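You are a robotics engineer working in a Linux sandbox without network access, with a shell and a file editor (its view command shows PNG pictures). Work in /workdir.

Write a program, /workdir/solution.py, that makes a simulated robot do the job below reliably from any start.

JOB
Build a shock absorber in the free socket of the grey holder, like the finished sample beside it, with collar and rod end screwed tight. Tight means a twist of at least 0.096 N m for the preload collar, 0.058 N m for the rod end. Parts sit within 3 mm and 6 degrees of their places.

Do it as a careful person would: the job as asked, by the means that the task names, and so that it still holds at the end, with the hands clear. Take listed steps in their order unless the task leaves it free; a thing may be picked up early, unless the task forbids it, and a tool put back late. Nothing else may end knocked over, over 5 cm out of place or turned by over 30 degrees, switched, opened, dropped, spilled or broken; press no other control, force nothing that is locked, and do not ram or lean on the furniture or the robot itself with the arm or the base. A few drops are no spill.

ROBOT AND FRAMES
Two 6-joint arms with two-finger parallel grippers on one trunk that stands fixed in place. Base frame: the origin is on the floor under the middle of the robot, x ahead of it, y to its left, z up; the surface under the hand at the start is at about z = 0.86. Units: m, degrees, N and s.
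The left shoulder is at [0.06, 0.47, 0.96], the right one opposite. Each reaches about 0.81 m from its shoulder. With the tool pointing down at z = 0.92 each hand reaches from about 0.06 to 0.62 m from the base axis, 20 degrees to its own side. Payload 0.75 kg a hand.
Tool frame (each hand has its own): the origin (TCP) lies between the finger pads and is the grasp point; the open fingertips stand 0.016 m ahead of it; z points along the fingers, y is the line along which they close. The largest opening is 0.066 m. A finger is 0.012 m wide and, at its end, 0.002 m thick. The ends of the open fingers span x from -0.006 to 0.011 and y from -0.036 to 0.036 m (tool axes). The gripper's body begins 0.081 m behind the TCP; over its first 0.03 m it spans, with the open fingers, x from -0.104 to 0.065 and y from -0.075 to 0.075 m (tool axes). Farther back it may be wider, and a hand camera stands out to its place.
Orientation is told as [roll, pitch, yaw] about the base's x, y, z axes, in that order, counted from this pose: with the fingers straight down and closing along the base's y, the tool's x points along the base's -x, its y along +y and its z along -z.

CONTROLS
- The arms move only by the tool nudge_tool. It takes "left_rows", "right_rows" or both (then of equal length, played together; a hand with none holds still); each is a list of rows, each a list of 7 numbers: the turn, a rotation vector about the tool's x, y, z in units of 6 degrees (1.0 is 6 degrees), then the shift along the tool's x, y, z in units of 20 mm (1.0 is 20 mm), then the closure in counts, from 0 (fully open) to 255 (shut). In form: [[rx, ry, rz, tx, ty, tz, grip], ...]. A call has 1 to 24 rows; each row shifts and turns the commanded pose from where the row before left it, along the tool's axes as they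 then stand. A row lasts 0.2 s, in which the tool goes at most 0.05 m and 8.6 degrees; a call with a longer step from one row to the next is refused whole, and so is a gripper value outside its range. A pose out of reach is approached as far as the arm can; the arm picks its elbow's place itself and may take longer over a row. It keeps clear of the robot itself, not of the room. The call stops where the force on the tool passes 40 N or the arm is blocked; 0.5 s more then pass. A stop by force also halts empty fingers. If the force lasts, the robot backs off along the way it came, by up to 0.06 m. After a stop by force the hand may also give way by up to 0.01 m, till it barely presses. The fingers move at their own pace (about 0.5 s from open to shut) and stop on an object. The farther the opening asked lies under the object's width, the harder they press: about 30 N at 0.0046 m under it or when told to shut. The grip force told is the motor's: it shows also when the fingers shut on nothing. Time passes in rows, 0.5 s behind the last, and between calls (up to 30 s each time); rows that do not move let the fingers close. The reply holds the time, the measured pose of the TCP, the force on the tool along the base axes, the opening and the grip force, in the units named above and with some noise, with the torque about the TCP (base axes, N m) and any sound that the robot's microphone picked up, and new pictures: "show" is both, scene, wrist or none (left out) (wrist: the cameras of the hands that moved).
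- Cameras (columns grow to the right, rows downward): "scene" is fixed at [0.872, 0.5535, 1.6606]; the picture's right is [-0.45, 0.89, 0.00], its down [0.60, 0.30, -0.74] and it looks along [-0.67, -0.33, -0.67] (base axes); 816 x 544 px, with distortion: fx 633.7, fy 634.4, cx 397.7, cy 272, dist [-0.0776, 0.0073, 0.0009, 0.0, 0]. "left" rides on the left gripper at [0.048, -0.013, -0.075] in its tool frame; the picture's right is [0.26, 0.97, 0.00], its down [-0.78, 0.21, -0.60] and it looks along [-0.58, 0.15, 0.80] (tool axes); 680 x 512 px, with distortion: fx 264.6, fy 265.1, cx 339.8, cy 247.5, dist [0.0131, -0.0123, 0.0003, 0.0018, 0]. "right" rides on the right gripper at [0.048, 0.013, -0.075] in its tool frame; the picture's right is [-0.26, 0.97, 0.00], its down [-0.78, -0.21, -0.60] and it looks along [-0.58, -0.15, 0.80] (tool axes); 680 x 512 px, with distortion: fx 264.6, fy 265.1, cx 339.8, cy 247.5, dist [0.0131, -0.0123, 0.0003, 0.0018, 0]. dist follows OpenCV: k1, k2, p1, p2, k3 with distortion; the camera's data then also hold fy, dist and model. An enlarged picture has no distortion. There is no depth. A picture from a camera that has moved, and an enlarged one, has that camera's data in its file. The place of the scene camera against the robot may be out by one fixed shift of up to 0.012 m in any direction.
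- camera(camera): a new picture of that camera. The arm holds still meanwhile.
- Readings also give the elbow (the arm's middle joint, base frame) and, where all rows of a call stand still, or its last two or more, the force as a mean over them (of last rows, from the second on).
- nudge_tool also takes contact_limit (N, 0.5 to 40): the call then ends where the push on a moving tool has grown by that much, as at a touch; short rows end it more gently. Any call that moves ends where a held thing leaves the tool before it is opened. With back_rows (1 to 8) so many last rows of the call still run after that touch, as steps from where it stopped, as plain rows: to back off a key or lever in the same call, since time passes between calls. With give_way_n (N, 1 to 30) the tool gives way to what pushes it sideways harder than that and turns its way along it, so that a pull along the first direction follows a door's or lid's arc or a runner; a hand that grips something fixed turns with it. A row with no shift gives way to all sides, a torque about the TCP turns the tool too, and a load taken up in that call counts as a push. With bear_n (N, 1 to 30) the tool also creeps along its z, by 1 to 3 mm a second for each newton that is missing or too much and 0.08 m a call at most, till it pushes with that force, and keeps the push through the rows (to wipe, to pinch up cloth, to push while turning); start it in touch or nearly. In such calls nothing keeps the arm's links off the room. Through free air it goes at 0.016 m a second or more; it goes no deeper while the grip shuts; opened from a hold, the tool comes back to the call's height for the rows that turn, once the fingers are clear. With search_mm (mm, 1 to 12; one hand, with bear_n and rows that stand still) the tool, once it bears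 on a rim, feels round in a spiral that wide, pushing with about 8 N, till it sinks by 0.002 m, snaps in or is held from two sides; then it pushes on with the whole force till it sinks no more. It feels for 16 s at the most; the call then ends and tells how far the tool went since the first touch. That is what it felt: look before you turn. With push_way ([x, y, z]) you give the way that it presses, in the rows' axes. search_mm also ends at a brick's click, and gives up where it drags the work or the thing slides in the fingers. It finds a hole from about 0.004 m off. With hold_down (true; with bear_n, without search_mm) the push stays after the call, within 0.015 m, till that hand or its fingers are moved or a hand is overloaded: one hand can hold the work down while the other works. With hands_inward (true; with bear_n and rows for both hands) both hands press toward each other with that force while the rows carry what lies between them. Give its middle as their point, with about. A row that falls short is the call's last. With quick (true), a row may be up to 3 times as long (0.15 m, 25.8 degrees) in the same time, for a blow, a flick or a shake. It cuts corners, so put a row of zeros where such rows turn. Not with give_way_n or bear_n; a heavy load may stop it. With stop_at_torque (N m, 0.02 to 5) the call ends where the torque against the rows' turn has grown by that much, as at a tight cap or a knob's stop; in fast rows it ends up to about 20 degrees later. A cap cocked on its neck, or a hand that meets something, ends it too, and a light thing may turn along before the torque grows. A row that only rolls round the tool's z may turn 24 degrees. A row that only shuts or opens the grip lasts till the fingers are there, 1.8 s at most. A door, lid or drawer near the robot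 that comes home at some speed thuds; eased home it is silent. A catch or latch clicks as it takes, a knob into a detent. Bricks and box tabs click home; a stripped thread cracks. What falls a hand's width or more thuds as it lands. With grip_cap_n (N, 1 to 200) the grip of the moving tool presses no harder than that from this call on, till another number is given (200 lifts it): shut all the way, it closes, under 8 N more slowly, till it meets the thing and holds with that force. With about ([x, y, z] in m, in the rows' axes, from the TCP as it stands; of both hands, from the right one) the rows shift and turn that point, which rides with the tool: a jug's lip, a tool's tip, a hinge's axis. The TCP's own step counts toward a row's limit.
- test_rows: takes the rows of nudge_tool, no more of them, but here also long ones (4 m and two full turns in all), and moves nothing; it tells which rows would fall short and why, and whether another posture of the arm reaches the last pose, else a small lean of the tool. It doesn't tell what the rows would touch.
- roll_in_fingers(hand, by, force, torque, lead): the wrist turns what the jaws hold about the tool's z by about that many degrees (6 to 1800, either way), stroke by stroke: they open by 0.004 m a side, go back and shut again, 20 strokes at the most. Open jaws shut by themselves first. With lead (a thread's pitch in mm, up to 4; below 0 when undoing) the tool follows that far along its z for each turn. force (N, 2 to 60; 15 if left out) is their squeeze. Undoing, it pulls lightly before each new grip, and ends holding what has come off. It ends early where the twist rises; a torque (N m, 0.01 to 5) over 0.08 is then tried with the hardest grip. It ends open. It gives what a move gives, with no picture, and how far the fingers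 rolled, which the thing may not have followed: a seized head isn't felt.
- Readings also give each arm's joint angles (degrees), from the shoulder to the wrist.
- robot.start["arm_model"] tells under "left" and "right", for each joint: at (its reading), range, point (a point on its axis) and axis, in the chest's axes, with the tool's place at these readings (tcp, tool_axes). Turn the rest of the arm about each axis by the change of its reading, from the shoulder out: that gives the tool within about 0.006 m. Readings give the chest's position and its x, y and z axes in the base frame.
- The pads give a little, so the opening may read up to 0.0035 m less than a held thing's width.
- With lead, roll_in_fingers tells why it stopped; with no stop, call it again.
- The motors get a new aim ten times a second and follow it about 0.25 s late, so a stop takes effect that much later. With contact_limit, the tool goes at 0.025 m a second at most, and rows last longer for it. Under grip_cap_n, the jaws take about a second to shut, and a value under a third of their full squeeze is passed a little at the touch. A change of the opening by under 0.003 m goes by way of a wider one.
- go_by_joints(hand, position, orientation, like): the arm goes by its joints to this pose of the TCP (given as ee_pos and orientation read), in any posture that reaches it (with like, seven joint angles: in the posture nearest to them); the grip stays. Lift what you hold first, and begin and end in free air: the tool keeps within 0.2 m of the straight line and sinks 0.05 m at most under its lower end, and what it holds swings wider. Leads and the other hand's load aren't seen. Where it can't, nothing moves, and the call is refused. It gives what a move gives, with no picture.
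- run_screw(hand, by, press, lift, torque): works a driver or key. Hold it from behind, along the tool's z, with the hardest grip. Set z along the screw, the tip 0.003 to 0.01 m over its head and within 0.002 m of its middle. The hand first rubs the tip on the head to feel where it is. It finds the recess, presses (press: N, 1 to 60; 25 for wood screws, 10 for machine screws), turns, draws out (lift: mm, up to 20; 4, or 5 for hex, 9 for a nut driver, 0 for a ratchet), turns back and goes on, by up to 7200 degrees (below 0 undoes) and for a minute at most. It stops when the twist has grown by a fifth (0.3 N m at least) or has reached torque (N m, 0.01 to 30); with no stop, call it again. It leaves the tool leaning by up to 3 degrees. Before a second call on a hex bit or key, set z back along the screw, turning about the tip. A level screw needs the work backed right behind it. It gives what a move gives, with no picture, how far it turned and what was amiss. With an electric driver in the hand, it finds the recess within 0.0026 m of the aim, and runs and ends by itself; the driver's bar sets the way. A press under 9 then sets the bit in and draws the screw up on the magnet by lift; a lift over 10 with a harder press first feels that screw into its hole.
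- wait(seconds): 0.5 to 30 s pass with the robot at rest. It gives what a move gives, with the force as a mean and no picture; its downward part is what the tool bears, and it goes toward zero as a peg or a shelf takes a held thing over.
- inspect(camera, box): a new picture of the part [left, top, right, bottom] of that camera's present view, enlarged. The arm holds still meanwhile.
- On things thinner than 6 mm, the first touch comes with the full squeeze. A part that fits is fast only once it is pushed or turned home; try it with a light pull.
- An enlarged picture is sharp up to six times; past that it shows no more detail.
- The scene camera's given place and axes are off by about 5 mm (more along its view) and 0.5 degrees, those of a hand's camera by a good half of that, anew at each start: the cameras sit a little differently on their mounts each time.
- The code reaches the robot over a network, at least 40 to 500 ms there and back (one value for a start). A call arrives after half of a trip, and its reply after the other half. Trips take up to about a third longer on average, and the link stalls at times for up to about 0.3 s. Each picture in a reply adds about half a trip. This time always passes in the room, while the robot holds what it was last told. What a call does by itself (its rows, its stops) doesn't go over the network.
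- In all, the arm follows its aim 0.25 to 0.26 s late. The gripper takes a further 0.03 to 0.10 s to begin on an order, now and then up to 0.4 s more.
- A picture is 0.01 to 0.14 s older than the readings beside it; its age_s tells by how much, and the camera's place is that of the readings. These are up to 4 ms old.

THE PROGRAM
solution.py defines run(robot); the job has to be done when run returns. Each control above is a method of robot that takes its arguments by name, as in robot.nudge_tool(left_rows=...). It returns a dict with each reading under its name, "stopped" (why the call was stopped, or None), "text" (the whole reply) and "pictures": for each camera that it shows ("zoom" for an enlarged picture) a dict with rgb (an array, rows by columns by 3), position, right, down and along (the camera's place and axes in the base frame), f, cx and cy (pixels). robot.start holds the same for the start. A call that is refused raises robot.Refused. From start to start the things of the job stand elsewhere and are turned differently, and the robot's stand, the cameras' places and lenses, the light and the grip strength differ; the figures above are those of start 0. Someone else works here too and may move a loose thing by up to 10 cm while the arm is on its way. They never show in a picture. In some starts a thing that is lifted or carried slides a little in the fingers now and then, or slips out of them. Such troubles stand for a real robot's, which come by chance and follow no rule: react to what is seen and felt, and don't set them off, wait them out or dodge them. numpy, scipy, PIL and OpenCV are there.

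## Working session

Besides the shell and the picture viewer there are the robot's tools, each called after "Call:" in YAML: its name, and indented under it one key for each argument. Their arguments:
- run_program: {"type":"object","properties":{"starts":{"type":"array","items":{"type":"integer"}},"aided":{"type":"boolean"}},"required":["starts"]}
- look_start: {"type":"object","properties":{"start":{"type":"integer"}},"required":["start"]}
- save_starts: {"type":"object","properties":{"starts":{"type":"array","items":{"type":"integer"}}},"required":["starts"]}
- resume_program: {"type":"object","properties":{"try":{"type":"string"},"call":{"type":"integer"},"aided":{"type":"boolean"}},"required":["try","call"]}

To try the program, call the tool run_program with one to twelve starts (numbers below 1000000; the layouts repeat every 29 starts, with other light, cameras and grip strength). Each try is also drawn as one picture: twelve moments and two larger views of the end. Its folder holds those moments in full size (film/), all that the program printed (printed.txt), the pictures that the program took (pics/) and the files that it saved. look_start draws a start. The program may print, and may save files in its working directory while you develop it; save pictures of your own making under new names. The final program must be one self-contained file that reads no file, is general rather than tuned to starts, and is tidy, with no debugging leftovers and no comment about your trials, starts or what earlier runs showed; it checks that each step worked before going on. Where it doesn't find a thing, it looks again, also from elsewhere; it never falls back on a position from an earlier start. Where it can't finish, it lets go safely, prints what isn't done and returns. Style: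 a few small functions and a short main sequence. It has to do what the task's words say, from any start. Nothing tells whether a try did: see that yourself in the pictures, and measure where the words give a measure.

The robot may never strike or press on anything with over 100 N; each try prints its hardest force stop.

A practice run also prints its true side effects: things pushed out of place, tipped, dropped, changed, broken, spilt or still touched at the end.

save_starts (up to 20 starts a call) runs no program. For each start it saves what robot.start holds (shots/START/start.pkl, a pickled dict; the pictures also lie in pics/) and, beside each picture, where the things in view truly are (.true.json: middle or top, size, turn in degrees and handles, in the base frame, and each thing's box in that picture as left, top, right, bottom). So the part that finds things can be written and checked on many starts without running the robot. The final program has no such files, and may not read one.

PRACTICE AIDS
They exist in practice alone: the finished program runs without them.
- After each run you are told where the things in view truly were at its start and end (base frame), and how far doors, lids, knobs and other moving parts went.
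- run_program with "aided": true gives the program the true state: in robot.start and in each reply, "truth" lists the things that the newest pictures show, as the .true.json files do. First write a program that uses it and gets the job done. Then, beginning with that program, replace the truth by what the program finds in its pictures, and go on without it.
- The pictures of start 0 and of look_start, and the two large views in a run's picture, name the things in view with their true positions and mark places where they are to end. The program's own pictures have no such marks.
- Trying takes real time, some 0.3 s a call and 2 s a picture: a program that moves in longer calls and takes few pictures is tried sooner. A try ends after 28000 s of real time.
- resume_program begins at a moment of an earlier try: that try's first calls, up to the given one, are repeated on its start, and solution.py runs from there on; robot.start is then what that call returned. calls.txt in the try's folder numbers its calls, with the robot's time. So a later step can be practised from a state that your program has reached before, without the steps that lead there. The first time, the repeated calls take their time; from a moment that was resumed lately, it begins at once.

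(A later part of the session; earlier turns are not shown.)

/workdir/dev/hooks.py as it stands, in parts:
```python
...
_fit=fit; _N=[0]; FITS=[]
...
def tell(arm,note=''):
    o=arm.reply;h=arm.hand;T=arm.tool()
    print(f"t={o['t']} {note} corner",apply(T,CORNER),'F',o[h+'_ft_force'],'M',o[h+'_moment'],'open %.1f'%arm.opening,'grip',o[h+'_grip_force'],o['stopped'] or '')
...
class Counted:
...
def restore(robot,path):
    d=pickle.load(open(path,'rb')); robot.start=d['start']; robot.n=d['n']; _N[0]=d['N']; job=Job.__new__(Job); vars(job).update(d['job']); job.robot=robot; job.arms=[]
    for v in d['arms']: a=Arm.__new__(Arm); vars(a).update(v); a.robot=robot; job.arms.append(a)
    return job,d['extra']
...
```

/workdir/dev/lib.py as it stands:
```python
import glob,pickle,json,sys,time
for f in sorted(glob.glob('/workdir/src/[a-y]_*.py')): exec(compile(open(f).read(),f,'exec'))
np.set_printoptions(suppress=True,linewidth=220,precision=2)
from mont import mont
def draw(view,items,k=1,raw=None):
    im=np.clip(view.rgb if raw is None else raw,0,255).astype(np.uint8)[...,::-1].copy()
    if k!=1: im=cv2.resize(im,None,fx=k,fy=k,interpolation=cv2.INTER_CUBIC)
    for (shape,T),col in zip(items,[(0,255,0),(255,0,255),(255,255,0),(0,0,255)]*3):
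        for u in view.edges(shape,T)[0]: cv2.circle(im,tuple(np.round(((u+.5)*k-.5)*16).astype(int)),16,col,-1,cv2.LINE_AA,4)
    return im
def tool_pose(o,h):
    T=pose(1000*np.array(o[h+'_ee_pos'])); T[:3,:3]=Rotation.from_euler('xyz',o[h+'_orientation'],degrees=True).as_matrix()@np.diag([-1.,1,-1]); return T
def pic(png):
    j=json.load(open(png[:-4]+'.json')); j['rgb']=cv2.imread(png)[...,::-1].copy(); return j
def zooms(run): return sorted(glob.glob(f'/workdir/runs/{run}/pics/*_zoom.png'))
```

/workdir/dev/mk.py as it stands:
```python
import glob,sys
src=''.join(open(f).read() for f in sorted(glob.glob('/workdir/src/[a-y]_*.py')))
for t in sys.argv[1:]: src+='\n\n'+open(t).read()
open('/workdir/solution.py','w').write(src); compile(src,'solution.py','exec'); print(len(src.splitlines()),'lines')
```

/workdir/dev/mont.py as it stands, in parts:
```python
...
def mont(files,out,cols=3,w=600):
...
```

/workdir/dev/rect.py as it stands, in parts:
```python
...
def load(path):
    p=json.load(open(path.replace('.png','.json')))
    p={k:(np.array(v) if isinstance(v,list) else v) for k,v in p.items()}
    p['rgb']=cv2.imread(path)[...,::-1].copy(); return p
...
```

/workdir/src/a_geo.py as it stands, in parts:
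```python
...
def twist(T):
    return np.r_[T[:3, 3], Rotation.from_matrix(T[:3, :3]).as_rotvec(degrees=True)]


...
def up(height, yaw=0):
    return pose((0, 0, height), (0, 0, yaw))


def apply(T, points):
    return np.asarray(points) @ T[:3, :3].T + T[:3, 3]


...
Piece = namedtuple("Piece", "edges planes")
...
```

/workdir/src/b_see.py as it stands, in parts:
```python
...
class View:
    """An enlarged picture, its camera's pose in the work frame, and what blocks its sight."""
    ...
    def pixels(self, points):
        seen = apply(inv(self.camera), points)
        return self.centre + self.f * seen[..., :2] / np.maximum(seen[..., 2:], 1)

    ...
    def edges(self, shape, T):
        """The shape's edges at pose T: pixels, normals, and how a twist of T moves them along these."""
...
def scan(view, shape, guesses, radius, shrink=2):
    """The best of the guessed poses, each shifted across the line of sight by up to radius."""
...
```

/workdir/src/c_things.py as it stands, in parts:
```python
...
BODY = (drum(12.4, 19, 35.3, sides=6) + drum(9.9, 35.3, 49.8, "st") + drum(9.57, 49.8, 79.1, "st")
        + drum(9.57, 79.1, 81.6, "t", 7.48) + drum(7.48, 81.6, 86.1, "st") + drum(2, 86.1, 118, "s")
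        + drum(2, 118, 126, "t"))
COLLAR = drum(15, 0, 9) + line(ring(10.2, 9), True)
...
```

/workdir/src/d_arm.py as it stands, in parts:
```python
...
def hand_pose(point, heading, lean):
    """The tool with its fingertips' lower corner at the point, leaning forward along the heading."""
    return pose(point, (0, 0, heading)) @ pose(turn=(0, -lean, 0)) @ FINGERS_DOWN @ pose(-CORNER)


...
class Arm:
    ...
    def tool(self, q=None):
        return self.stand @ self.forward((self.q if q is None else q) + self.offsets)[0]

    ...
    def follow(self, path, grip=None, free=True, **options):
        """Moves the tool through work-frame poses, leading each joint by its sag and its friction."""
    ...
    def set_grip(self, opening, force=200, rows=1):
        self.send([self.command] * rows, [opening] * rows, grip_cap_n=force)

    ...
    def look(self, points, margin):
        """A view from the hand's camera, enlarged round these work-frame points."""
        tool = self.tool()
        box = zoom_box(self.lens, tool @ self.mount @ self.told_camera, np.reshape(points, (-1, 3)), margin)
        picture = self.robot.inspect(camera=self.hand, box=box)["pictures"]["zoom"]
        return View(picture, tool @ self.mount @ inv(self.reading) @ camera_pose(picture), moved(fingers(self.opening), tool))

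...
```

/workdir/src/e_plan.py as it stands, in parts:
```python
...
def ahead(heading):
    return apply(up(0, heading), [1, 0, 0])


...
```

Call:
resume_program:
  try: "013_start3"
  call: 168
  aided: true

```text
start 3: the program ran to its end; ended at 393 s after 72 calls; force stops 0; side effects: none; picture: runs/014_start3/film.png
truly, at the start (base frame, m): shock body middle [0.375, 0.058, 0.925], turned -90.0 degrees; bump stop middle [0.282, 0.091, 0.866], turned 32.0 degrees; shock spring middle [0.341, -0.283, 0.892], turned 33.0 degrees; spring cup middle [0.313, -0.042, 0.867], turned -136.0 degrees; preload collar middle [0.334, -0.148, 0.865], turned 13.0 degrees; rod end middle [0.343, -0.199, 0.873], turned -94.0 degrees; finished shock absorber middle [0.425, -0.102, 0.936], turned -90.0 degrees; oil bottle cap middle [0.535, -0.182, 0.954], turned -112.0 degrees; oil bottle cap middle [0.518, -0.118, 0.954], turned -65.0 degrees; felt dauber middle [0.502, -0.303, 0.895], turned -90.0 degrees; shock oil bottle middle [0.535, -0.182, 0.909], turned -112.0 degrees; shock oil bottle middle [0.518, -0.118, 0.909], turned -65.0 degrees; tin of tyre dressing middle [0.52, -0.35, 0.864], turned -90.0 degrees; block of solder cups middle [0.568, -0.242, 0.872], turned -76.0 degrees; pinion gear middle [0.497, -0.061, 0.865], turned -40.0 degrees; pinion gear middle [0.513, -0.022, 0.865], turned -90.0 degrees
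truly, at the end (base frame, m): shock body middle [0.425, -0.03, 0.927], turned -91.0 degrees; shock spring middle [0.341, -0.281, 0.892], turned 34.0 degrees; spring cup middle [0.313, -0.042, 0.867], turned -137.0 degrees; preload collar middle [0.425, -0.03, 0.9], turned 6.0 degrees; rod end middle [0.344, -0.211, 0.873], turned -98.0 degrees; finished shock absorber middle [0.425, -0.102, 0.936], turned -90.0 degrees; pinion gear middle [0.497, -0.061, 0.865], turned -40.0 degrees; pinion gear middle [0.513, -0.022, 0.865], turned -90.0 degrees; shock oil bottle middle [0.518, -0.118, 0.909], turned -65.0 degrees; pinion gear middle [0.536, -0.072, 0.865], turned 10.0 degrees; oil bottle cap middle [0.518, -0.118, 0.954], turned -65.0 degrees; shock stand middle [0.53, 0.11, 0.877], turned -90.0 degrees; shock oil bottle middle [0.535, -0.182, 0.909], turned -112.0 degrees; oil bottle cap middle [0.535, -0.182, 0.954], turned -112.0 degrees; spare battery middle [0.595, 0.05, 0.872], turned -97.0 degrees; measuring cup middle [0.608, -0.148, 0.885], turned -90.0 degrees
.06] open 44.1 grip 0.2 
t=330.9 shut corner [ 2.77 -0.21 38.72] F [-3.6, 10.0, -0.2] M [-0.05, -0.05, -0.08] open 29.4 grip 8.6 
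t=334.4 turned corner [ 0.31 -2.12 37.88] F [-5.5, 4.6, -0.1] M [-0.09, -0.18, 0.08] open 29.2 grip 8.0 
stroke 8 collar [0.425, -0.03, 0.901] 35.0 body [0.425, -0.03, 0.927] -90.0 fit [ 0.71  1.5  36.73] 0.76
t=339.2 back corner [ 2.38 -0.44 37.95] F [-5.0, 9.6, -0.8] M [-0.08, 0.04, -0.07] open 44.1 grip 0.0 
t=342.3 shut corner [ 2.92  0.05 38.61] F [-4.0, 8.1, -0.2] M [-0.16, -0.02, -0.07] open 29.0 grip 7.7 
t=345.8 turned corner [ 0.26 -1.74 37.96] F [-5.4, 4.4, 0.5] M [-0.07, -0.21, 0.08] open 28.8 grip 6.9 
stroke 9 collar [0.425, -0.03, 0.901] -44.0 body [0.425, -0.03, 0.927] -90.0 fit [ 0.51  1.18 36.6 ] 0.69
== saved screw9 at call 220
t=350.9 back corner [ 1.5  -0.54 38.17] F [-5.1, 9.9, -0.1] M [-0.1, 0.05, -0.06] open 43.9 grip 0.0 
t=353.8 shut corner [ 2.33 -0.3  38.42] F [-3.8, 7.0, 0.9] M [-0.13, -0.02, -0.13] open 29.2 grip 9.1 
t=357.3 turned corner [ 0.52 -2.09 38.42] F [-4.6, 4.9, -0.5] M [-0.03, -0.14, 0.1] open 29.2 grip 8.0 
stroke 10 collar [0.425, -0.03, 0.9] -124.0 body [0.425, -0.03, 0.927] -92.0 fit [ 0.51  1.44 36.37] 0.75
t=361.8 back corner [ 1.43 -0.79 38.65] F [-3.9, 9.0, -0.5] M [-0.08, 0.01, -0.06] open 44.1 grip 0.0 
t=364.7 shut corner [ 2.07 -0.37 39.21] F [-3.3, 5.4, -0.4] M [0.06, -0.06, -0.04] open 29.2 grip 8.8 
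t=368.2 turned corner [ 0.5  -2.36 38.79] F [-6.0, 7.3, -0.4] M [-0.05, -0.14, 0.04] open 29.2 grip 9.0 
stroke 11 collar [0.425, -0.03, 0.9] 157.0 body [0.425, -0.03, 0.927] -92.0 fit [ 0.6   1.52 36.27] 0.70
== saved screw11 at call 230
t=372.7 back corner [ 1.16 -0.43 37.88] F [-3.9, 8.4, -0.4] M [-0.1, 0.02, -0.03] open 44.1 grip 0.1 
t=375.6 shut corner [ 2.55  0.04 38.8 ] F [-4.6, 9.4, 0.2] M [-0.09, -0.09, -0.11] open 29.0 grip 8.0 
t=379.1 turned corner [-0.07 -2.02 37.89] F [-5.0, 4.3, -0.3] M [-0.08, -0.15, 0.06] open 29.2 grip 8.3 
stroke 12 collar [0.425, -0.03, 0.9] 81.0 body [0.425, -0.03, 0.927] -91.0 fit [ 0.6   1.25 35.88] 0.76
t=384.2 back corner [ 1.53 -0.37 39.05] F [-4.2, 9.7, -1.0] M [-0.11, 0.04, -0.03] open 44.1 grip 0.1 
t=387.1 shut corner [ 2.62 -0.04 39.5 ] F [-1.1, 5.5, 0.3] M [0.03, -0.05, -0.02] open 29.2 grip 8.3 
t=390.5 turned corner [ 0.18 -2.43 38.55] F [-4.8, 5.4, -0.5] M [-0.1, -0.18, 0.09] open 29.2 grip 8.4 
stroke 13 collar [0.425, -0.03, 0.9] 6.0 body [0.425, -0.03, 0.927] -91.0 fit [ 0.66  1.33 35.69] 0.71
== saved screw13 at call 240
```

```bash
cd /workdir && grep -E "^stroke|^start|^\{|>>" runs/014_start3/printed.txt; head -12 runs/014_start3/printed.txt
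```

```text
{-110: 26, -100: 30, -90: 30, -80: 30, -70: 29, -60: 26, -50: 23, -40: 22, -30: 23, -20: 21, -10: 14, 0: 2, 10: -3, 20: -8, 30: -28, 40: -47}
start collar [0.425, -0.03, 0.903] 18.0 body [0.425, -0.03, 0.927] -90.0 fit [ 0.09  0.56 38.66] 0.77
stroke 0 collar [0.425, -0.03, 0.902] -61.0 body [0.425, -0.03, 0.927] -92.0 fit [ 0.36  1.26 38.52] 0.76
stroke 1 collar [0.425, -0.03, 0.902] -140.0 body [0.425, -0.03, 0.927] -90.0 fit [ 0.64  1.56 38.23] 0.70
stroke 2 collar [0.425, -0.03, 0.902] 141.0 body [0.425, -0.03, 0.927] -92.0 fit [ 0.71  1.35 38.13] 0.69
stroke 3 collar [0.425, -0.03, 0.902] 63.0 body [0.425, -0.03, 0.927] -92.0 fit [ 0.67  1.31 37.73] 0.73
stroke 4 collar [0.425, -0.03, 0.902] -15.0 body [0.425, -0.03, 0.927] -91.0 fit [ 0.76  1.35 37.68] 0.74
stroke 5 collar [0.425, -0.03, 0.901] -94.0 body [0.425, -0.03, 0.927] -91.0 fit [ 0.41  1.34 37.29] 0.68
stroke 6 collar [0.425, -0.03, 0.901] -173.0 body [0.425, -0.03, 0.927] -92.0 fit [ 0.6   1.24 37.3 ] 0.69
stroke 7 collar [0.425, -0.03, 0.901] 110.0 body [0.425, -0.03, 0.927] -92.0 fit [ 0.58  1.33 37.11] 0.73
stroke 8 collar [0.425, -0.03, 0.901] 35.0 body [0.425, -0.03, 0.927] -90.0 fit [ 0.71  1.5  36.73] 0.76
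stroke 9 collar [0.425, -0.03, 0.901] -44.0 body [0.425, -0.03, 0.927] -90.0 fit [ 0.51  1.18 36.6 ] 0.69
stroke 10 collar [0.425, -0.03, 0.9] -124.0 body [0.425, -0.03, 0.927] -92.0 fit [ 0.51  1.44 36.37] 0.75
stroke 11 collar [0.425, -0.03, 0.9] 157.0 body [0.425, -0.03, 0.927] -92.0 fit [ 0.6   1.52 36.27] 0.70
stroke 12 collar [0.425, -0.03, 0.9] 81.0 body [0.425, -0.03, 0.927] -91.0 fit [ 0.6   1.25 35.88] 0.76
stroke 13 collar [0.425, -0.03, 0.9] 6.0 body [0.425, -0.03, 0.927] -91.0 fit [ 0.66  1.33 35.69] 0.71
{-110: 26, -100: 30, -90: 30, -80: 30, -70: 29, -60: 26, -50: 23, -40: 22, -30: 23, -20: 21, -10: 14, 0: 2, 10: -3, 20: -8, 30: -28, 40: -47}
start collar [0.425, -0.03, 0.903] 18.0 body [0.425, -0.03, 0.927] -90.0 fit [ 0.09  0.56 38.66] 0.77
t=237.7 back corner [-0.67  0.53 35.69] F [-4.2, 10.2, -0.5] M [-0.09, 0.02, -0.05] open 43.7 grip 0.1 
t=240.6 shut corner [-0.16  0.32 35.84] F [-3.1, 5.7, -0.1] M [0.0, 0.06, 0.03] open 29.2 grip 8.2 
t=244.1 turned corner [ 0.22 -0.27 36.12] F [-6.0, 7.0, -0.6] M [-0.05, -0.17, 0.06] open 29.2 grip 7.9 
stroke 0 collar [0.425, -0.03, 0.902] -61.0 body [0.425, -0.03, 0.927] -92.0 fit [ 0.36  1.26 38.52] 0.76
t=248.8 back corner [-0.75 -0.22 36.59] F [-4.3, 9.4, 0.0] M [-0.09, 0.05, -0.04] open 44.1 grip 0.0 
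t=251.9 shut corner [ 0.04  0.08 37.26] F [-2.6, 4.0, 0.9] M [0.12, -0.01, 0.03] open 29.2 grip 8.7 
t=255.4 turned corner [ 0.6  -0.99 37.58] F [-5.4, 5.8, 0.1] M [-0.09, -0.14, 0.04] open 29.2 grip 8.8 
stroke 1 collar [0.425, -0.03, 0.902] -140.0 body [0.425, -0.03, 0.927] -90.0 fit [ 0.64  1.56 38.23] 0.70
t=259.9 back corner [ 0.52 -0.55 37.69] F [-3.3, 9.5, 0.1] M [-0.11, 0.02, -0.09] open 44.1 grip 0.1 
t=262.8 shut corner [ 1.88 -0.09 38.33] F [-2.5, 7.9, 0.8] M [-0.17, -0.07, -0.1] open 29.2 grip 8.4 
```

```bash
cd /workdir && cat > dev/e5.py <<'EOF'
def run(robot):
    robot=Counted(robot); k=os.getcwd().split('start')[-1]
    job,x=restore(robot,f'/workdir/runs/014_start{k}/screw13.pkl')
    arm=job.arms[x['arm']]; lean=35; z=37.5
    at=lambda h,dz=0: hand_pose(np.array([0,0,z+dz])+1.5*ahead(h),h,lean)
    h0,h1=-30,-80
    def state(note):
        v=arm.look([(0,0,25),(0,0,65)],20); v.screens+=BODY; f=_fit([v],COLLAR,up(37),[1.5,1.5,5,2,2,3],scan(v,COLLAR,[up(z) for z in range(34,42,2)],2))
        t=robot.truth; print(note,'collar',t['preload collar']['centre'],t['preload collar']['yaw'],'body',t['shock body']['centre'],t['shock body']['yaw'],'fit',twist(f.pose)[:3],'%.2f'%f.score)
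    for i,F in enumerate((2,2,2,2,3,3,4,4,6,6,8,8,12,12,16,20,30,200)):
        arm.follow([at(h) for h in np.linspace(h1,h0,7)[1:]],grip=44)
        arm.set_grip(0,F,14 if F<8 else 6); tell(arm,'shut')
        arm.follow([at(h,-.5) for h in np.linspace(h0,h1,15)[1:]],free=False); tell(arm,'turned')
        arm.set_grip(44,rows=2); state(f'stroke F={F}')
EOF
python3 dev/mk.py dev/hooks.py dev/e5.py
```

```text
694 lines
```

Call:
resume_program:
  try: "014_start3"
  call: 240
  aided: true

```text
start 3: the program ran to its end; ended at 597 s after 90 calls; force stops 0; side effects: none; picture: runs/015_start3/film.png
truly, at the start (base frame, m): shock body middle [0.375, 0.058, 0.925], turned -90.0 degrees; bump stop middle [0.282, 0.091, 0.866], turned 32.0 degrees; shock spring middle [0.341, -0.283, 0.892], turned 33.0 degrees; spring cup middle [0.313, -0.042, 0.867], turned -136.0 degrees; preload collar middle [0.334, -0.148, 0.865], turned 13.0 degrees; rod end middle [0.343, -0.199, 0.873], turned -94.0 degrees; finished shock absorber middle [0.425, -0.102, 0.936], turned -90.0 degrees; oil bottle cap middle [0.535, -0.182, 0.954], turned -112.0 degrees; oil bottle cap middle [0.518, -0.118, 0.954], turned -65.0 degrees; felt dauber middle [0.502, -0.303, 0.895], turned -90.0 degrees; shock oil bottle middle [0.535, -0.182, 0.909], turned -112.0 degrees; shock oil bottle middle [0.518, -0.118, 0.909], turned -65.0 degrees; tin of tyre dressing middle [0.52, -0.35, 0.864], turned -90.0 degrees; block of solder cups middle [0.568, -0.242, 0.872], turned -76.0 degrees; pinion gear middle [0.497, -0.061, 0.865], turned -40.0 degrees; pinion gear middle [0.513, -0.022, 0.865], turned -90.0 degrees
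truly, at the end (base frame, m): shock body middle [0.425, -0.03, 0.927], turned -90.0 degrees; bump stop middle [0.282, 0.089, 0.866], turned 36.0 degrees; shock spring middle [0.341, -0.281, 0.892], turned 34.0 degrees; spring cup middle [0.313, -0.042, 0.867], turned -137.0 degrees; preload collar middle [0.425, -0.03, 0.899], turned 18.0 degrees; rod end middle [0.344, -0.211, 0.873], turned -98.0 degrees; finished shock absorber middle [0.425, -0.102, 0.936], turned -90.0 degrees; pinion gear middle [0.497, -0.061, 0.865], turned -40.0 degrees; pinion gear middle [0.513, -0.022, 0.865], turned -90.0 degrees; shock oil bottle middle [0.518, -0.118, 0.909], turned -65.0 degrees; pinion gear middle [0.536, -0.072, 0.865], turned 10.0 degrees; oil bottle cap middle [0.518, -0.118, 0.954], turned -65.0 degrees; shock stand middle [0.53, 0.11, 0.877], turned -90.0 degrees; shock oil bottle middle [0.535, -0.182, 0.909], turned -112.0 degrees; oil bottle cap middle [0.535, -0.182, 0.954], turned -112.0 degrees; spare battery middle [0.595, 0.05, 0.872], turned -97.0 degrees
.35 -1.83 38.7 ] F [-1.3, 0.3, 4.0] M [0.15, 0.18, 0.12] open 29.2 grip 8.2 
t=523.6 turned corner [ 0.64 -1.24 37.65] F [-5.8, 6.1, 1.6] M [-0.04, -0.13, 0.12] open 29.0 grip 7.6 
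stroke F=8 collar [0.425, -0.03, 0.899] 28.0 body [0.425, -0.03, 0.927] -93.0 fit [ 0.44  1.46 34.89] 0.73
t=530.8 shut corner [ 1.86 -0.95 38.23] F [-2.9, 5.9, 0.6] M [-0.13, 0.02, -0.06] open 29.2 grip 7.9 
t=534.4 turned corner [ 0.59 -1.7  38.22] F [-6.4, 6.3, 0.6] M [-0.11, -0.15, 0.11] open 29.0 grip 7.6 
stroke F=8 collar [0.425, -0.03, 0.899] 28.0 body [0.425, -0.03, 0.927] -92.0 fit [ 0.36  1.35 34.95] 0.74
t=541.9 shut corner [ 2.7  -0.79 38.59] F [-4.4, 8.3, 0.3] M [-0.15, 0.03, -0.08] open 29.2 grip 9.6 
t=545.7 turned corner [ 0.7  -1.92 38.04] F [-6.0, 5.7, 0.9] M [-0.07, -0.14, 0.11] open 28.8 grip 9.3 
stroke F=12 collar [0.425, -0.03, 0.899] 24.0 body [0.425, -0.03, 0.927] -93.0 fit [ 0.35  1.34 34.68] 0.74
t=552.1 shut corner [ 1.86 -0.89 38.01] F [-3.6, 5.3, 0.1] M [-0.13, -0.05, -0.06] open 29.2 grip 9.9 
t=555.5 turned corner [ 0.64 -2.39 38.11] F [-6.6, 5.6, -0.8] M [-0.12, -0.15, 0.11] open 29.0 grip 9.8 
stroke F=12 collar [0.425, -0.03, 0.899] 23.0 body [0.425, -0.03, 0.927] -93.0 fit [ 0.28  1.11 34.63] 0.75
t=562.0 shut corner [ 2.41 -1.41 38.21] F [-5.2, 7.7, 0.2] M [-0.09, -0.05, -0.04] open 29.0 grip 14.3 
t=565.4 turned corner [ 0.69 -2.04 38.58] F [-5.1, 3.9, 0.5] M [-0.1, -0.16, 0.07] open 29.0 grip 15.0 
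stroke F=16 collar [0.425, -0.03, 0.899] 16.0 body [0.425, -0.03, 0.927] -92.0 fit [ 0.49  1.19 34.66] 0.75
t=572.2 shut corner [ 2.22 -0.7  38.11] F [-3.1, 6.8, 0.1] M [-0.18, -0.06, -0.07] open 28.6 grip 18.6 
t=575.6 turned corner [ 1.3  -5.97 46.35] F [-3.5, 2.4, 3.1] M [-0.06, -0.11, 0.09] open 17.0 grip 18.4 
stroke F=20 collar [0.425, -0.03, 0.899] 18.0 body [0.425, -0.03, 0.927] -90.0 fit [ 0.67  1.35 34.9 ] 0.75
t=582.4 shut corner [ 2.12 -1.21 38.31] F [-3.3, 5.3, -0.4] M [-0.1, -0.01, -0.05] open 28.3 grip 33.1 
t=585.9 turned corner [ 1.46 -9.86 47.31] F [0.5, -5.4, 0.8] M [-0.22, -0.24, 0.25] open 14.5 grip 33.0 
stroke F=30 collar [0.425, -0.03, 0.899] 20.0 body [0.425, -0.03, 0.927] -90.0 fit [ 0.17  1.29 34.94] 0.79
t=591.5 shut corner [ 2.17 -0.77 39.33] F [-3.4, 6.5, 0.7] M [-0.18, -0.02, -0.04] open 28.3 grip 32.9 
t=595.0 turned corner [ 1.5  -8.61 47.7 ] F [-1.5, -2.1, 3.2] M [-0.11, -0.15, 0.32] open 14.7 grip 32.8 
stroke F=200 collar [0.425, -0.03, 0.899] 18.0 body [0.425, -0.03, 0.927] -90.0 fit [ 0.3   1.45 34.77] 0.73
```

```bash
cd /workdir && cut -c1-170 runs/015_start3/printed.txt | head -24
```

```text
t=399.3 shut corner [ 3.5  -2.09 38.19] F [-1.5, 2.8, 2.1] M [-0.06, 0.08, -0.02] open 29.4 grip 4.3 
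t=402.8 turned corner [ 0.5  -1.38 37.41] F [-6.1, 5.6, -0.2] M [-0.06, -0.14, 0.09] open 29.4 grip 3.5 
stroke F=2 collar [0.425, -0.03, 0.9] -33.0 body [0.425, -0.03, 0.927] -92.0 fit [ 0.25  1.24 35.63] 0.67
t=411.1 shut corner [ 2.31 -1.2  38.2 ] F [-4.0, 7.2, -0.1] M [-0.12, -0.05, -0.04] open 29.4 grip 3.6 
t=414.6 turned corner [ 0.55 -1.61 37.02] F [-5.8, 5.2, -0.6] M [-0.09, -0.16, 0.05] open 29.4 grip 3.4 
stroke F=2 collar [0.425, -0.03, 0.899] -79.0 body [0.425, -0.03, 0.927] -91.0 fit [ 0.46  1.33 35.47] 0.69
t=423.6 shut corner [ 2.83 -1.35 38.68] F [-0.1, 0.3, 1.3] M [0.15, 0.12, 0.1] open 29.2 grip 3.7 
t=427.1 turned corner [ 0.9  -2.03 37.2 ] F [-3.0, 3.8, 0.8] M [-0.08, -0.14, 0.07] open 29.4 grip 2.4 
stroke F=2 collar [0.425, -0.03, 0.899] -123.0 body [0.425, -0.03, 0.927] -92.0 fit [ 0.46  1.29 35.43] 0.71
t=435.5 shut corner [ 2.16 -0.88 38.6 ] F [-2.8, 6.7, 0.6] M [-0.14, -0.05, -0.06] open 29.4 grip 3.5 
t=439.0 turned corner [ 0.4  -1.77 37.31] F [-6.0, 5.9, -0.6] M [-0.06, -0.12, 0.04] open 29.4 grip 3.3 
stroke F=2 collar [0.425, -0.03, 0.899] -166.0 body [0.425, -0.03, 0.927] -92.0 fit [ 0.21  1.2  35.37] 0.71
t=447.5 shut corner [ 1.92 -0.92 39.01] F [-2.3, 4.4, 1.0] M [0.13, -0.01, 0.05] open 29.4 grip 2.7 
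t=451.0 turned corner [ 0.81 -2.01 37.63] F [-4.5, 5.2, -0.4] M [-0.06, -0.14, 0.06] open 29.4 grip 3.4 
stroke F=3 collar [0.425, -0.03, 0.899] 155.0 body [0.425, -0.03, 0.927] -91.0 fit [ 0.27  1.19 35.21] 0.74
t=459.3 shut corner [ 1.82 -1.04 38.12] F [-2.9, 4.7, -0.2] M [0.08, -0.01, 0.02] open 29.4 grip 2.9 
t=462.9 turned corner [ 0.69 -1.91 37.33] F [-5.4, 5.4, 1.4] M [-0.08, -0.16, 0.06] open 29.4 grip 3.4 
stroke F=3 collar [0.425, -0.03, 0.899] 112.0 body [0.425, -0.03, 0.927] -92.0 fit [ 0.24  1.15 34.92] 0.77
t=471.4 shut corner [ 1.91 -1.31 38.51] F [-3.2, 4.4, 0.7] M [-0.05, 0.05, -0.01] open 29.4 grip 3.5 
t=474.9 turned corner [ 0.64 -1.78 38.  ] F [-4.9, 5.5, -0.7] M [-0.11, -0.14, 0.07] open 29.4 grip 4.0 
stroke F=4 collar [0.425, -0.03, 0.899] 68.0 body [0.425, -0.03, 0.927] -91.0 fit [ 0.24  1.21 34.8 ] 0.73
t=484.0 shut corner [ 3.5  -1.55 39.11] F [-0.9, 2.4, 1.2] M [-0.05, 0.03, -0.03] open 29.4 grip 2.5 
t=487.5 turned corner [ 0.74 -0.88 37.54] F [-7.0, 7.4, 0.5] M [-0.03, -0.11, 0.1] open 29.6 grip 3.7 
stroke F=4 collar [0.425, -0.03, 0.899] 38.0 body [0.425, -0.03, 0.927] -93.0 fit [ 0.4   1.13 34.91] 0.72
```

```bash
cd /workdir && cat > dev/e5.py <<'EOF'
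def run(robot):
    robot=Counted(robot); k=os.getcwd().split('start')[-1]
    job,x=restore(robot,f'/workdir/runs/014_start{k}/screw13.pkl')
    arm=job.arms[x['arm']]; lean=35; z=34.2
    at=lambda h,dz=0: hand_pose(np.array([0.4,1.2,z+dz])+0*ahead(h),h,lean)
    h0,h1=-20,-90
    def state(note):
        v=arm.look([(0,0,25),(0,0,65)],20); v.screens+=BODY; f=_fit([v],COLLAR,up(37),[1.5,1.5,5,2,2,3],scan(v,COLLAR,[up(z) for z in range(34,42,2)],2))
        t=robot.truth; print(note,'collar',t['preload collar']['centre'],t['preload collar']['yaw'],'body',t['shock body']['centre'],t['shock body']['yaw'],'fit',twist(f.pose)[:3],'%.2f'%f.score)
    for i,(F,S) in enumerate(((12,.05),(12,.08),(12,.05),(12,.03),(4,0),(4,0),(8,0),(12,0),(20,.05),(20,.1),(20,.15),(20,0),(30,.2),(30,0))):
        arm.follow([at(h) for h in np.linspace(h1,h0,9)[1:]],grip=44)
        arm.set_grip(0,F,14 if F<8 else 6); tell(arm,'shut')
        arm.follow([at(h,-.5) for h in [*np.linspace(h0,h1,15)[1:],h1,h1,h1]],free=False,**({'stop_at_torque':S} if S else {})); tell(arm,'turned')
        T=arm.tool(); h1_=np.degrees(np.arctan2(T[1,2],T[0,2]))
        arm.set_grip(44,rows=2); state(f'stroke F={F} S={S} to {h1_:.0f}')
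        if abs(h1_-h1)>8: arm.follow([at(h) for h in np.linspace(h1_,h1,9)[1:]],grip=44)
EOF
python3 dev/mk.py dev/hooks.py dev/e5.py
```

```text
696 lines
```

Call:
resume_program:
  try: "014_start3"
  call: 240
  aided: true

```text
start 3: the program ran to its end; ended at 581 s after 74 calls; force stops 0; side effects: none; picture: runs/016_start3/film.png
truly, at the start (base frame, m): shock body middle [0.375, 0.058, 0.925], turned -90.0 degrees; bump stop middle [0.282, 0.091, 0.866], turned 32.0 degrees; shock spring middle [0.341, -0.283, 0.892], turned 33.0 degrees; spring cup middle [0.313, -0.042, 0.867], turned -136.0 degrees; preload collar middle [0.334, -0.148, 0.865], turned 13.0 degrees; rod end middle [0.343, -0.199, 0.873], turned -94.0 degrees; finished shock absorber middle [0.425, -0.102, 0.936], turned -90.0 degrees; oil bottle cap middle [0.535, -0.182, 0.954], turned -112.0 degrees; oil bottle cap middle [0.518, -0.118, 0.954], turned -65.0 degrees; felt dauber middle [0.502, -0.303, 0.895], turned -90.0 degrees; shock oil bottle middle [0.535, -0.182, 0.909], turned -112.0 degrees; shock oil bottle middle [0.518, -0.118, 0.909], turned -65.0 degrees; tin of tyre dressing middle [0.52, -0.35, 0.864], turned -90.0 degrees; block of solder cups middle [0.568, -0.242, 0.872], turned -76.0 degrees; pinion gear middle [0.497, -0.061, 0.865], turned -40.0 degrees; pinion gear middle [0.513, -0.022, 0.865], turned -90.0 degrees
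truly, at the end (base frame, m): shock body middle [0.425, -0.03, 0.927], turned -89.0 degrees; shock spring middle [0.341, -0.281, 0.892], turned 34.0 degrees; spring cup middle [0.313, -0.042, 0.867], turned -137.0 degrees; preload collar middle [0.425, -0.03, 0.899], turned 19.0 degrees; rod end middle [0.344, -0.211, 0.873], turned -98.0 degrees; finished shock absorber middle [0.425, -0.102, 0.936], turned -90.0 degrees; pinion gear middle [0.497, -0.061, 0.865], turned -40.0 degrees; pinion gear middle [0.513, -0.022, 0.865], turned -90.0 degrees; pinion gear middle [0.536, -0.072, 0.865], turned 10.0 degrees; shock oil bottle middle [0.518, -0.118, 0.909], turned -65.0 degrees; oil bottle cap middle [0.518, -0.118, 0.954], turned -65.0 degrees; shock stand middle [0.53, 0.11, 0.877], turned -90.0 degrees; shock oil bottle middle [0.535, -0.182, 0.909], turned -112.0 degrees; spare battery middle [0.595, 0.05, 0.872], turned -97.0 degrees; oil bottle cap middle [0.535, -0.182, 0.954], turned -112.0 degrees; measuring cup middle [0.608, -0.148, 0.885], turned -90.0 degrees
pose is now the measured one ['stopped in row 2 (left hand): the torque grew by the amount asked; the commanded pose is now the measured one']
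t=526.1 turned corner [-0.9   0.53 34.49] F [-3.3, 5.7, -0.5] M [-0.11, -0.01, -0.1] open 28.8 grip 17.4 stopped in row 2 (left hand): the torque grew by the amount asked; the commanded pose is now the measured one
stroke F=20 S=0.1 to -21 collar [0.425, -0.03, 0.899] 19.0 body [0.425, -0.03, 0.927] -89.0 fit [-0.22  0.51 34.85] 0.71
t=537.8 shut corner [-0.85  0.21 29.48] F [-1.5, 3.1, 0.7] M [0.08, -0.06, 0.09] open 33.0 grip 19.6 
   >> 295 nudge_tool stopped in row 2 (left hand): the torque grew by the amount asked; the commanded pose is now the measured one ['stopped in row 2 (left hand): the torque grew by the amount asked; the commanded pose is now the measured one']
t=538.8 turned corner [-1.9   0.31 30.82] F [-3.0, 6.4, -2.2] M [-0.15, -0.03, -0.01] open 32.1 grip 16.5 stopped in row 2 (left hand): the torque grew by the amount asked; the commanded pose is now the measured one
stroke F=20 S=0.15 to -20 collar [0.425, -0.03, 0.899] 19.0 body [0.425, -0.03, 0.927] -89.0 fit [-0.28  0.61 34.81] 0.75
t=550.5 shut corner [-0.52  0.33 30.57] F [-2.3, 4.3, 0.6] M [-0.18, 0.0, -0.06] open 32.1 grip 18.7 
t=555.1 turned corner [ 0.37  1.07 32.15] F [-3.7, 4.6, 0.8] M [0.06, 0.02, 0.15] open 28.6 grip 19.6 
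stroke F=20 S=0 to -90 collar [0.425, -0.03, 0.899] 17.0 body [0.425, -0.03, 0.927] -91.0 fit [ 0.69  1.44 34.69] 0.74
t=563.1 shut corner [-0.09  0.39 32.44] F [-3.3, 6.7, -0.2] M [-0.15, -0.06, -0.04] open 28.6 grip 33.0 
   >> 306 nudge_tool stopped in row 3 (left hand): the torque grew by the amount asked; the commanded pose is now the measured one ['stopped in row 3 (left hand): the torque grew by the amount asked; the commanded pose is now the measured one']
t=564.6 turned corner [ 0.32  0.24 33.3 ] F [-1.7, 5.2, -1.2] M [-0.21, -0.02, -0.06] open 28.3 grip 31.9 stopped in row 3 (left hand): the torque grew by the amount asked; the commanded pose is now the measured one
stroke F=30 S=0.2 to -31 collar [0.425, -0.03, 0.899] 17.0 body [0.425, -0.03, 0.927] -91.0 fit [-0.27  0.68 34.6 ] 0.72
t=574.8 shut corner [-0.9   0.46 29.94] F [0.0, -1.0, 1.8] M [0.38, -0.12, 0.46] open 32.1 grip 32.7 
t=578.9 turned corner [ 0.22  1.07 32.18] F [-6.1, 6.4, -1.5] M [0.0, -0.19, 0.36] open 28.3 grip 33.6 
stroke F=30 S=0 to -90 collar [0.425, -0.03, 0.899] 19.0 body [0.425, -0.03, 0.927] -89.0 fit [ 0.76  1.48 34.78] 0.74
```

```bash
cd /workdir && cut -c1-200 runs/016_start3/printed.txt | head -28
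```

```text
t=399.3 shut corner [ 1.03 -0.32 34.61] F [-2.8, 3.9, -0.4] M [-0.15, -0.01, -0.05] open 29.2 grip 9.6 
t=404.6 turned corner [ 0.42 -0.38 34.94] F [-5.8, 4.9, 0.4] M [-0.12, -0.19, 0.08] open 29.2 grip 10.0 
stroke F=12 S=0.05 to -90 collar [0.425, -0.03, 0.899] -65.0 body [0.425, -0.03, 0.927] -91.0 fit [ 0.36  1.31 35.44] 0.75
t=413.8 shut corner [ 0.32  0.38 34.41] F [-2.0, 3.3, 1.3] M [0.13, 0.0, 0.07] open 29.0 grip 9.6 
t=418.3 turned corner [ 0.46  0.18 34.41] F [-6.0, 5.0, -0.6] M [-0.1, -0.18, 0.1] open 29.0 grip 9.7 
stroke F=12 S=0.08 to -90 collar [0.425, -0.03, 0.899] -134.0 body [0.425, -0.03, 0.927] -92.0 fit [ 0.47  1.39 35.24] 0.78
t=427.0 shut corner [ 0.31  0.   34.8 ] F [-3.0, 5.8, -0.4] M [-0.08, -0.03, -0.08] open 29.2 grip 10.1 
t=433.1 turned corner [ 0.4  -0.16 34.66] F [-7.0, 6.3, 0.3] M [-0.06, -0.19, 0.09] open 29.2 grip 9.9 
stroke F=12 S=0.05 to -90 collar [0.425, -0.03, 0.899] 158.0 body [0.425, -0.03, 0.927] -92.0 fit [ 0.45  1.23 35.06] 0.72
t=442.4 shut corner [ 0.42 -0.39 34.92] F [-2.3, 4.6, 0.3] M [-0.14, -0.01, -0.06] open 29.2 grip 9.6 
t=449.7 turned corner [ 0.39  0.09 34.68] F [-5.9, 6.3, -0.1] M [-0.07, -0.15, 0.08] open 29.2 grip 9.7 
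stroke F=12 S=0.03 to -90 collar [0.425, -0.03, 0.899] 88.0 body [0.425, -0.03, 0.927] -92.0 fit [ 0.45  1.12 34.89] 0.71
t=460.3 shut corner [ 0.6   0.01 34.92] F [-2.6, 7.4, 0.1] M [-0.11, -0.06, -0.07] open 29.4 grip 4.4 
t=464.4 turned corner [ 0.43  2.   33.97] F [-6.0, 6.6, -0.6] M [-0.03, -0.16, 0.11] open 29.4 grip 3.8 
stroke F=4 S=0 to -90 collar [0.425, -0.03, 0.899] 36.0 body [0.425, -0.03, 0.927] -92.0 fit [ 0.37  1.23 34.82] 0.73
t=475.4 shut corner [ 0.96 -0.27 36.01] F [-2.5, 4.2, 2.1] M [-0.17, 0.02, -0.07] open 29.4 grip 3.6 
t=479.5 turned corner [ 0.55  1.18 34.07] F [-6.2, 5.3, -0.3] M [-0.04, -0.19, 0.07] open 29.4 grip 3.4 
stroke F=4 S=0 to -90 collar [0.425, -0.03, 0.899] 35.0 body [0.425, -0.03, 0.927] -93.0 fit [ 0.25  1.46 34.87] 0.74
t=487.9 shut corner [-0.18  0.12 35.62] F [-1.5, 1.7, 1.6] M [0.01, 0.08, 0.06] open 29.4 grip 8.4 
t=492.0 turned corner [ 0.21  1.13 34.84] F [-6.3, 6.2, -0.5] M [-0.06, -0.17, 0.19] open 29.2 grip 7.8 
stroke F=8 S=0 to -90 collar [0.425, -0.03, 0.899] 26.0 body [0.425, -0.03, 0.927] -93.0 fit [ 0.38  1.34 34.87] 0.73
t=500.3 shut corner [-0.76  0.54 34.83] F [-4.5, 7.4, -0.6] M [-0.17, -0.05, -0.08] open 29.0 grip 10.2 
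t=504.4 turned corner [ 0.34  1.45 34.77] F [-4.8, 5.0, -0.6] M [-0.07, -0.19, 0.15] open 29.0 grip 10.2 
stroke F=12 S=0 to -90 collar [0.425, -0.03, 0.899] 22.0 body [0.425, -0.03, 0.927] -93.0 fit [ 0.63  1.21 34.46] 0.72
t=513.2 shut corner [ 0.71 -0.07 35.62] F [-1.4, 2.2, 1.4] M [0.08, 0.1, 0.1] open 28.8 grip 18.6 
   >> 283 nudge_tool stopped in row 3 (left hand): the torque grew by the amount asked; the commanded pose is now the measured one ['stopped in row 3 (left hand): the torque grew by the amount asked; 
t=514.9 turned corner [ 1.09 -0.6  35.72] F [-1.4, 3.9, -1.9] M [-0.19, 0.0, -0.06] open 28.6 grip 18.3 stopped in row 3 (left hand): the torque grew by the amount asked; the commanded pose is now the
stroke F=20 S=0.05 to -31 collar [0.425, -0.03, 0.899] 17.0 body [0.425, -0.03, 0.927] -92.0 fit [ 0.15  0.84 35.09] 0.71
```

```bash
cd /workdir && python3 - <<'EOF'
import json,glob
j=json.load(open(glob.glob('shots/3/pics/*scene*.true.json')[0]))
for t in (j if isinstance(j,list) else j['things']):
    if any(k in t['name'] for k in ('shock body','collar','bump','spring','rod end','finished')): print(t)
EOF
cat dev/mont.py; grep -E "fit[0-9]|---" runs/012_start3/printed.txt | cut -c1-110
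```

```text
{'name': 'shock body', 'centre': [0.375, 0.058, 0.925], 'size': [0.022, 0.025, 0.119], 'yaw': -90.0, 'tilt': 0, 'foot_top_z': [0.865, 0.984], 'box': [520, 321, 547, 381]}
{'name': 'bump stop', 'centre': [0.282, 0.091, 0.866], 'size': [0.014, 0.014, 0.012], 'yaw': 32.0, 'tilt': 0, 'foot_top_z': [0.86, 0.872], 'box': [508, 309, 520, 322]}
{'name': 'shock spring', 'centre': [0.341, -0.283, 0.892], 'size': [0.025, 0.025, 0.065], 'yaw': 33.0, 'tilt': 0, 'foot_top_z': [0.86, 0.925], 'box': [233, 422, 266, 469]}
{'name': 'spring cup', 'centre': [0.313, -0.042, 0.867], 'size': [0.027, 0.027, 0.014], 'yaw': -136.0, 'tilt': 0, 'foot_top_z': [0.86, 0.874], 'box': [424, 356, 446, 377]}
{'name': 'preload collar', 'centre': [0.334, -0.148, 0.865], 'size': [0.03, 0.03, 0.009], 'yaw': 13.0, 'tilt': 0, 'foot_top_z': [0.86, 0.869], 'box': [349, 398, 374, 425]}
{'name': 'rod end', 'centre': [0.343, -0.199, 0.873], 'size': [0.014, 0.013, 0.026], 'yaw': -94.0, 'tilt': 0, 'foot_top_z': [0.86, 0.886], 'box': [317, 422, 330, 440]}
{'name': 'finished shock absorber', 'centre': [0.425, -0.102, 0.936], 'size': [0.03, 0.03, 0.138], 'yaw': -90.0, 'tilt': 0, 'foot_top_z': [0.867, 1.005], 'box': [417, 398, 448, 464]}
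import sys,cv2,numpy as np
def mont(files,out,cols=3,w=600):
    ims=[]
    for f in files:
        im=cv2.imread(f) if isinstance(f,str) else f
        im=cv2.resize(im,(w,int(round(w*im.shape[0]/im.shape[1]))),interpolation=cv2.INTER_AREA if im.shape[1]>w else cv2.INTER_CUBIC)
        if isinstance(f,str): cv2.putText(im,'/'.join(f.split('/')[-1:]),(4,14),0,0.45,(0,255,255),1)
        ims.append(im)
    H=max(i.shape[0] for i in ims)
    ims=[np.pad(i,((0,H-i.shape[0]),(0,0),(0,0))) for i in ims]
    while len(ims)%cols: ims.append(ims[0]*0)
    cv2.imwrite(out,np.vstack([np.hstack(ims[i:i+cols]) for i in range(0,len(ims),cols)]))
if __name__=='__main__': mont(sys.argv[4:],sys.argv[1],int(sys.argv[2]),int(sys.argv[3]))
  fit001 shape8 score 0.65 off [-1.15  0.41 -0.47 -0.24 -0.01  0.17] sd [0.06 0.06 0.15 0.13 0.17 0.14]
  fit002 HOLDER score 0.78 off [ 8.53 -4.8   3.05 -0.25 -2.48  1.06] sd [0.13 0.07 0.16 0.08 0.09 0.08]
  fit003 HOLDER score 0.79 off [-1.68 -0.5  -2.2   0.12  0.84 -0.55] sd [0.16 0.14 0.15 0.1  0.1  0.09]
  fit004 HOLDER score 0.78 off [ 0.96 -0.55 -0.57 -0.2  -0.16  0.06] sd [0.15 0.04 0.12 0.04 0.11 0.1 ]
  fit005 HOLDER score 0.77 off [ 0.62 -0.58 -0.34 -0.25  0.63 -0.15] sd [0.29 0.05 0.2  0.14 0.33 0.17]
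  fit006 HOLDER score 0.79 off [-0.39 -0.6  -0.28  0.16 -0.1  -0.22] sd [0.12 0.06 0.1  0.07 0.1  0.09]
  fit007 shape8 score 0.62 off [ 1.86 -0.62 -2.94  0.28  0.01 -0.15] sd [0.06 0.06 0.14 0.14 0.17 0.14]
  fit008 HOLDER score 0.75 off [-7.72 -1.69 -7.28  0.65  2.13 -0.81] sd [0.14 0.04 0.19 0.05 0.09 0.08]
  fit009 HOLDER score 0.71 off [-0.39  0.26 -0.52 -0.17 -0.1   0.09] sd [0.15 0.12 0.21 0.05 0.08 0.08]
  fit010 HOLDER score 0.74 off [ 0.09 -0.27 -0.68  0.13  0.45 -0.09] sd [0.16 0.05 0.12 0.06 0.12 0.11]
  fit011 HOLDER score 0.78 off [ 0.47 -0.03 -0.29  0.35  0.22 -0.03] sd [0.15 0.07 0.13 0.09 0.12 0.1 ]
  fit012 HOLDER score 0.75 off [-0.1   0.34  0.15 -0.02  0.05  0.15] sd [0.12 0.04 0.12 0.05 0.11 0.09]
--- preload collar left 45 -45 5 0.3273587226867676
  fit013 COLLAR score 0.62 off [ 0.23 -0.67  0.78 -0.05  0.06  0.73] sd [0.16 0.12 0.11 0.19 0.18 2.02]
  fit014 COLLAR score 0.67 off [ 0.69 -0.07 -0.35 -0.06 -0.01  0.45] sd [0.11 0.09 0.06 0.14 0.13 1.88]
  fit015 COLLAR score 0.72 off [ 0.26 -0.37  0.32 -0.13 -0.05  0.21] sd [0.13 0.1  0.06 0.13 0.12 1.94]
  fit016 COLLAR score 0.65 off [-0.01 -0.28  0.55 -0.06 -0.13 -0.3 ] sd [0.14 0.12 0.09 0.15 0.15 1.78]
--- bump stop left 35 -60 -25 0.30841660499572754
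  fit017 STOP score 0.62 off [ 0.63  0.42  1.33 -0.08  0.23  0.06] sd [0.23 0.04 0.19 0.2  0.21 2.99]
  fit018 STOP score 0.54 off [ 0.15 -0.71  0.14 -0.1   0.28  0.07] sd [0.21 0.03 0.11 0.17 0.19 2.95]
  fit019 STOP score 0.34 off [-1.03 -0.39 -0.78 -0.29 -1.83  0.32] sd [0.23 0.05 0.12 0.32 0.36 2.94]
  fit020 STOP score 0.60 off [-0.5   0.09  1.27 -0.25 -0.25 -0.56] sd [0.13 0.16 0.15 0.19 0.2  2.86]
--- shock spring right 35 35 -5 0.3069889545440674
  fit021 SPRING score 0.41 off [-0.4  -2.4   0.53  0.38 -0.26 -0.  ] sd [0.1  0.21 0.22 0.15 0.11 3.  ]
  fit022 SPRING score 0.38 off [-0.05 -1.27  0.13  0.22 -0.04 -0.  ] sd [0.08 0.13 0.13 0.14 0.1  3.  ]
  fit023 SPRING score 0.35 off [-0.74 -0.25  0.29  0.91 -0.2  -0.  ] sd [0.1  0.14 0.15 0.2  0.13 3.  ]
  fit024 SPRING score 0.44 off [-0.09 -0.6  -0.17  0.08  0.29 -0.  ] sd [0.14 0.1  0.16 0.11 0.12 3.  ]
--- spring cup left 35 -60 -55 0.2832334041595459
  fit025 CUP score 0.57 off [-0.95  1.05  1.31 -0.01 -0.22 -0.24] sd [0.25 0.05 0.2  0.23 0.21 2.54]
  fit026 CUP score 0.48 off [-0.35  0.04 -0.01  0.03 -0.09  0.08] sd [0.18 0.04 0.11 0.2  0.24 2.17]
  fit027 CUP score 0.59 off [ 1.47  0.25 -1.26 -0.21  0.48 -0.11] sd [0.28 0.09 0.12 0.32 0.32 2.8 ]
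  fit028 CUP score 0.57 off [-0.91  1.03  1.44 -0.21 -0.18 -0.14] sd [0.13 0.17 0.16 0.2  0.2  2.69]
--- rod end right 30 30 50 0.31431102752685547
  fit029 ROD_END score 0.75 off [ 3.96  0.81 -0.28  0.02 -0.07  0.13] sd [0.68 0.35 0.74 0.28 0.29 2.95]
  fit030 ROD_END score 0.64 off [-0.83 -0.44  0.38 -0.   -0.    0.25] sd [0.44 0.22 0.43 0.28 0.28 2.97]
  fit031 ROD_END score 0.51 off [-1.17 -2.04  0.27 -0.52  3.4   0.3 ] sd [0.81 0.2  0.71 0.56 0.85 2.87]
  fit032 ROD_END score 0.48 off [-0.76 -0.18  0.02  0.03 -0.08  0.09] sd [0.42 0.12 0.53 0.26 0.28 3.  ]
--- shock body left 35 -55 -55
  fit033 BODY score 0.70 off [-0.07  1.3   0.44 -0.08 -0.1   0.72] sd [0.17 0.2  0.08 0.16 0.15 0.89]
  fit034 BODY score 0.65 off [-0.64  0.7   0.86 -0.2  -0.19 -0.9 ] sd [0.17 0.19 0.06 0.14 0.13 0.77]
  fit035 BODY score 0.73 off [ 0.97 -0.93  0.2  -0.46 -0.42  0.9 ] sd [0.13 0.14 0.05 0.12 0.11 0.78]
  fit036 HOLDER score 0.78 off [ 0.17  1.43 -0.38  0.07  0.05 -0.02] sd [0.1  0.14 0.2  0.13 0.12 0.07]
  fit037 BODY score 0.79 off [-0.11 -0.75 -0.04 -0.03  0.11 -0.26] sd [0.14 0.14 0.05 0.12 0.11 0.88]
  fit038 HOLDER score 0.77 off [-0.15  0.47  0.01 -0.02 -0.16 -0.01] sd [0.08 0.1  0.13 0.12 0.07 0.07]
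  fit039 BODY score 0.64 off [-0.58  0.67  0.11  0.58  0.56 -1.31] sd [0.21 0.23 0.13 0.22 0.2  1.27]
```

```bash
cd /workdir && cat >> dev/lib.py <<'EOF'
def load_fit(path):
    d=pickle.load(open(path,'rb')); vs=[]
    for v in d['views']:
        raw=cv2.imdecode(v['png'],1); V=View(dict(rgb=raw,f=v['f'],cx=v['cx'],cy=v['cy']),v['camera'],[Piece(*p) for p in v['screens']]); V.raw=raw; V.info=v; vs.append(V)
    d['views']=vs; return d
def crop(view,shape,T,pad=25,size=420,dots=True):
    uv=view.pixels(apply(T,np.concatenate([p.edges[:,0] for p in shape]))); c=(uv.min(0)+uv.max(0))/2; r=(uv.max(0)-uv.min(0)).max()/2+pad; k=size/(2*r)
    M=np.array([[k,0,size/2-k*c[0]],[0,k,size/2-k*c[1]]]); im=cv2.warpAffine(np.clip(255*(view.raw/255.)**.7,0,255).astype(np.uint8)[...,::-1].copy(),M,(size,size),flags=cv2.INTER_CUBIC)
    if dots:
        for u in view.edges(shape,T)[0]: cv2.circle(im,tuple(np.round((M@np.r_[u,1])*16).astype(int)),20,(0,255,0),-1,cv2.LINE_AA,4)
    return im[::-1,::-1].copy()
EOF
cat > dev/v1.py <<'EOF'
from lib import *
ims=[]
for s,ns in ((3,(17,18,19,20,25,26,27,28,29,30,31,32)),):
    for n in ns:
        d=load_fit(f'/workdir/runs/012_start{s}/fit{n:03d}.pkl'); ims.append(crop(d['views'][0],globals()[d['label']],d['pose']))
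mont(ims,'/workdir/view/a.png',4,420)
EOF
cd dev && python3 v1.py
```

```text
Traceback (most recent call last):
  File "/workdir/dev/v1.py", line 5, in <module>
    d=load_fit(f'/workdir/runs/012_start{s}/fit{n:03d}.pkl'); ims.append(crop(d['views'][0],globals()[d['label']],d['pose']))
  File "/workdir/dev/lib.py", line 17, in load_fit
    d=pickle.load(open(path,'rb')); vs=[]
                  ~~~~^^^^^^^^^^^
FileNotFoundError: [Errno 2] No such file or directory: '/workdir/runs/012_start3/fit017.pkl'
```

View /workdir/view/a.png

```text
The path /workdir/view/a.png does not exist. Please provide a valid path.
```

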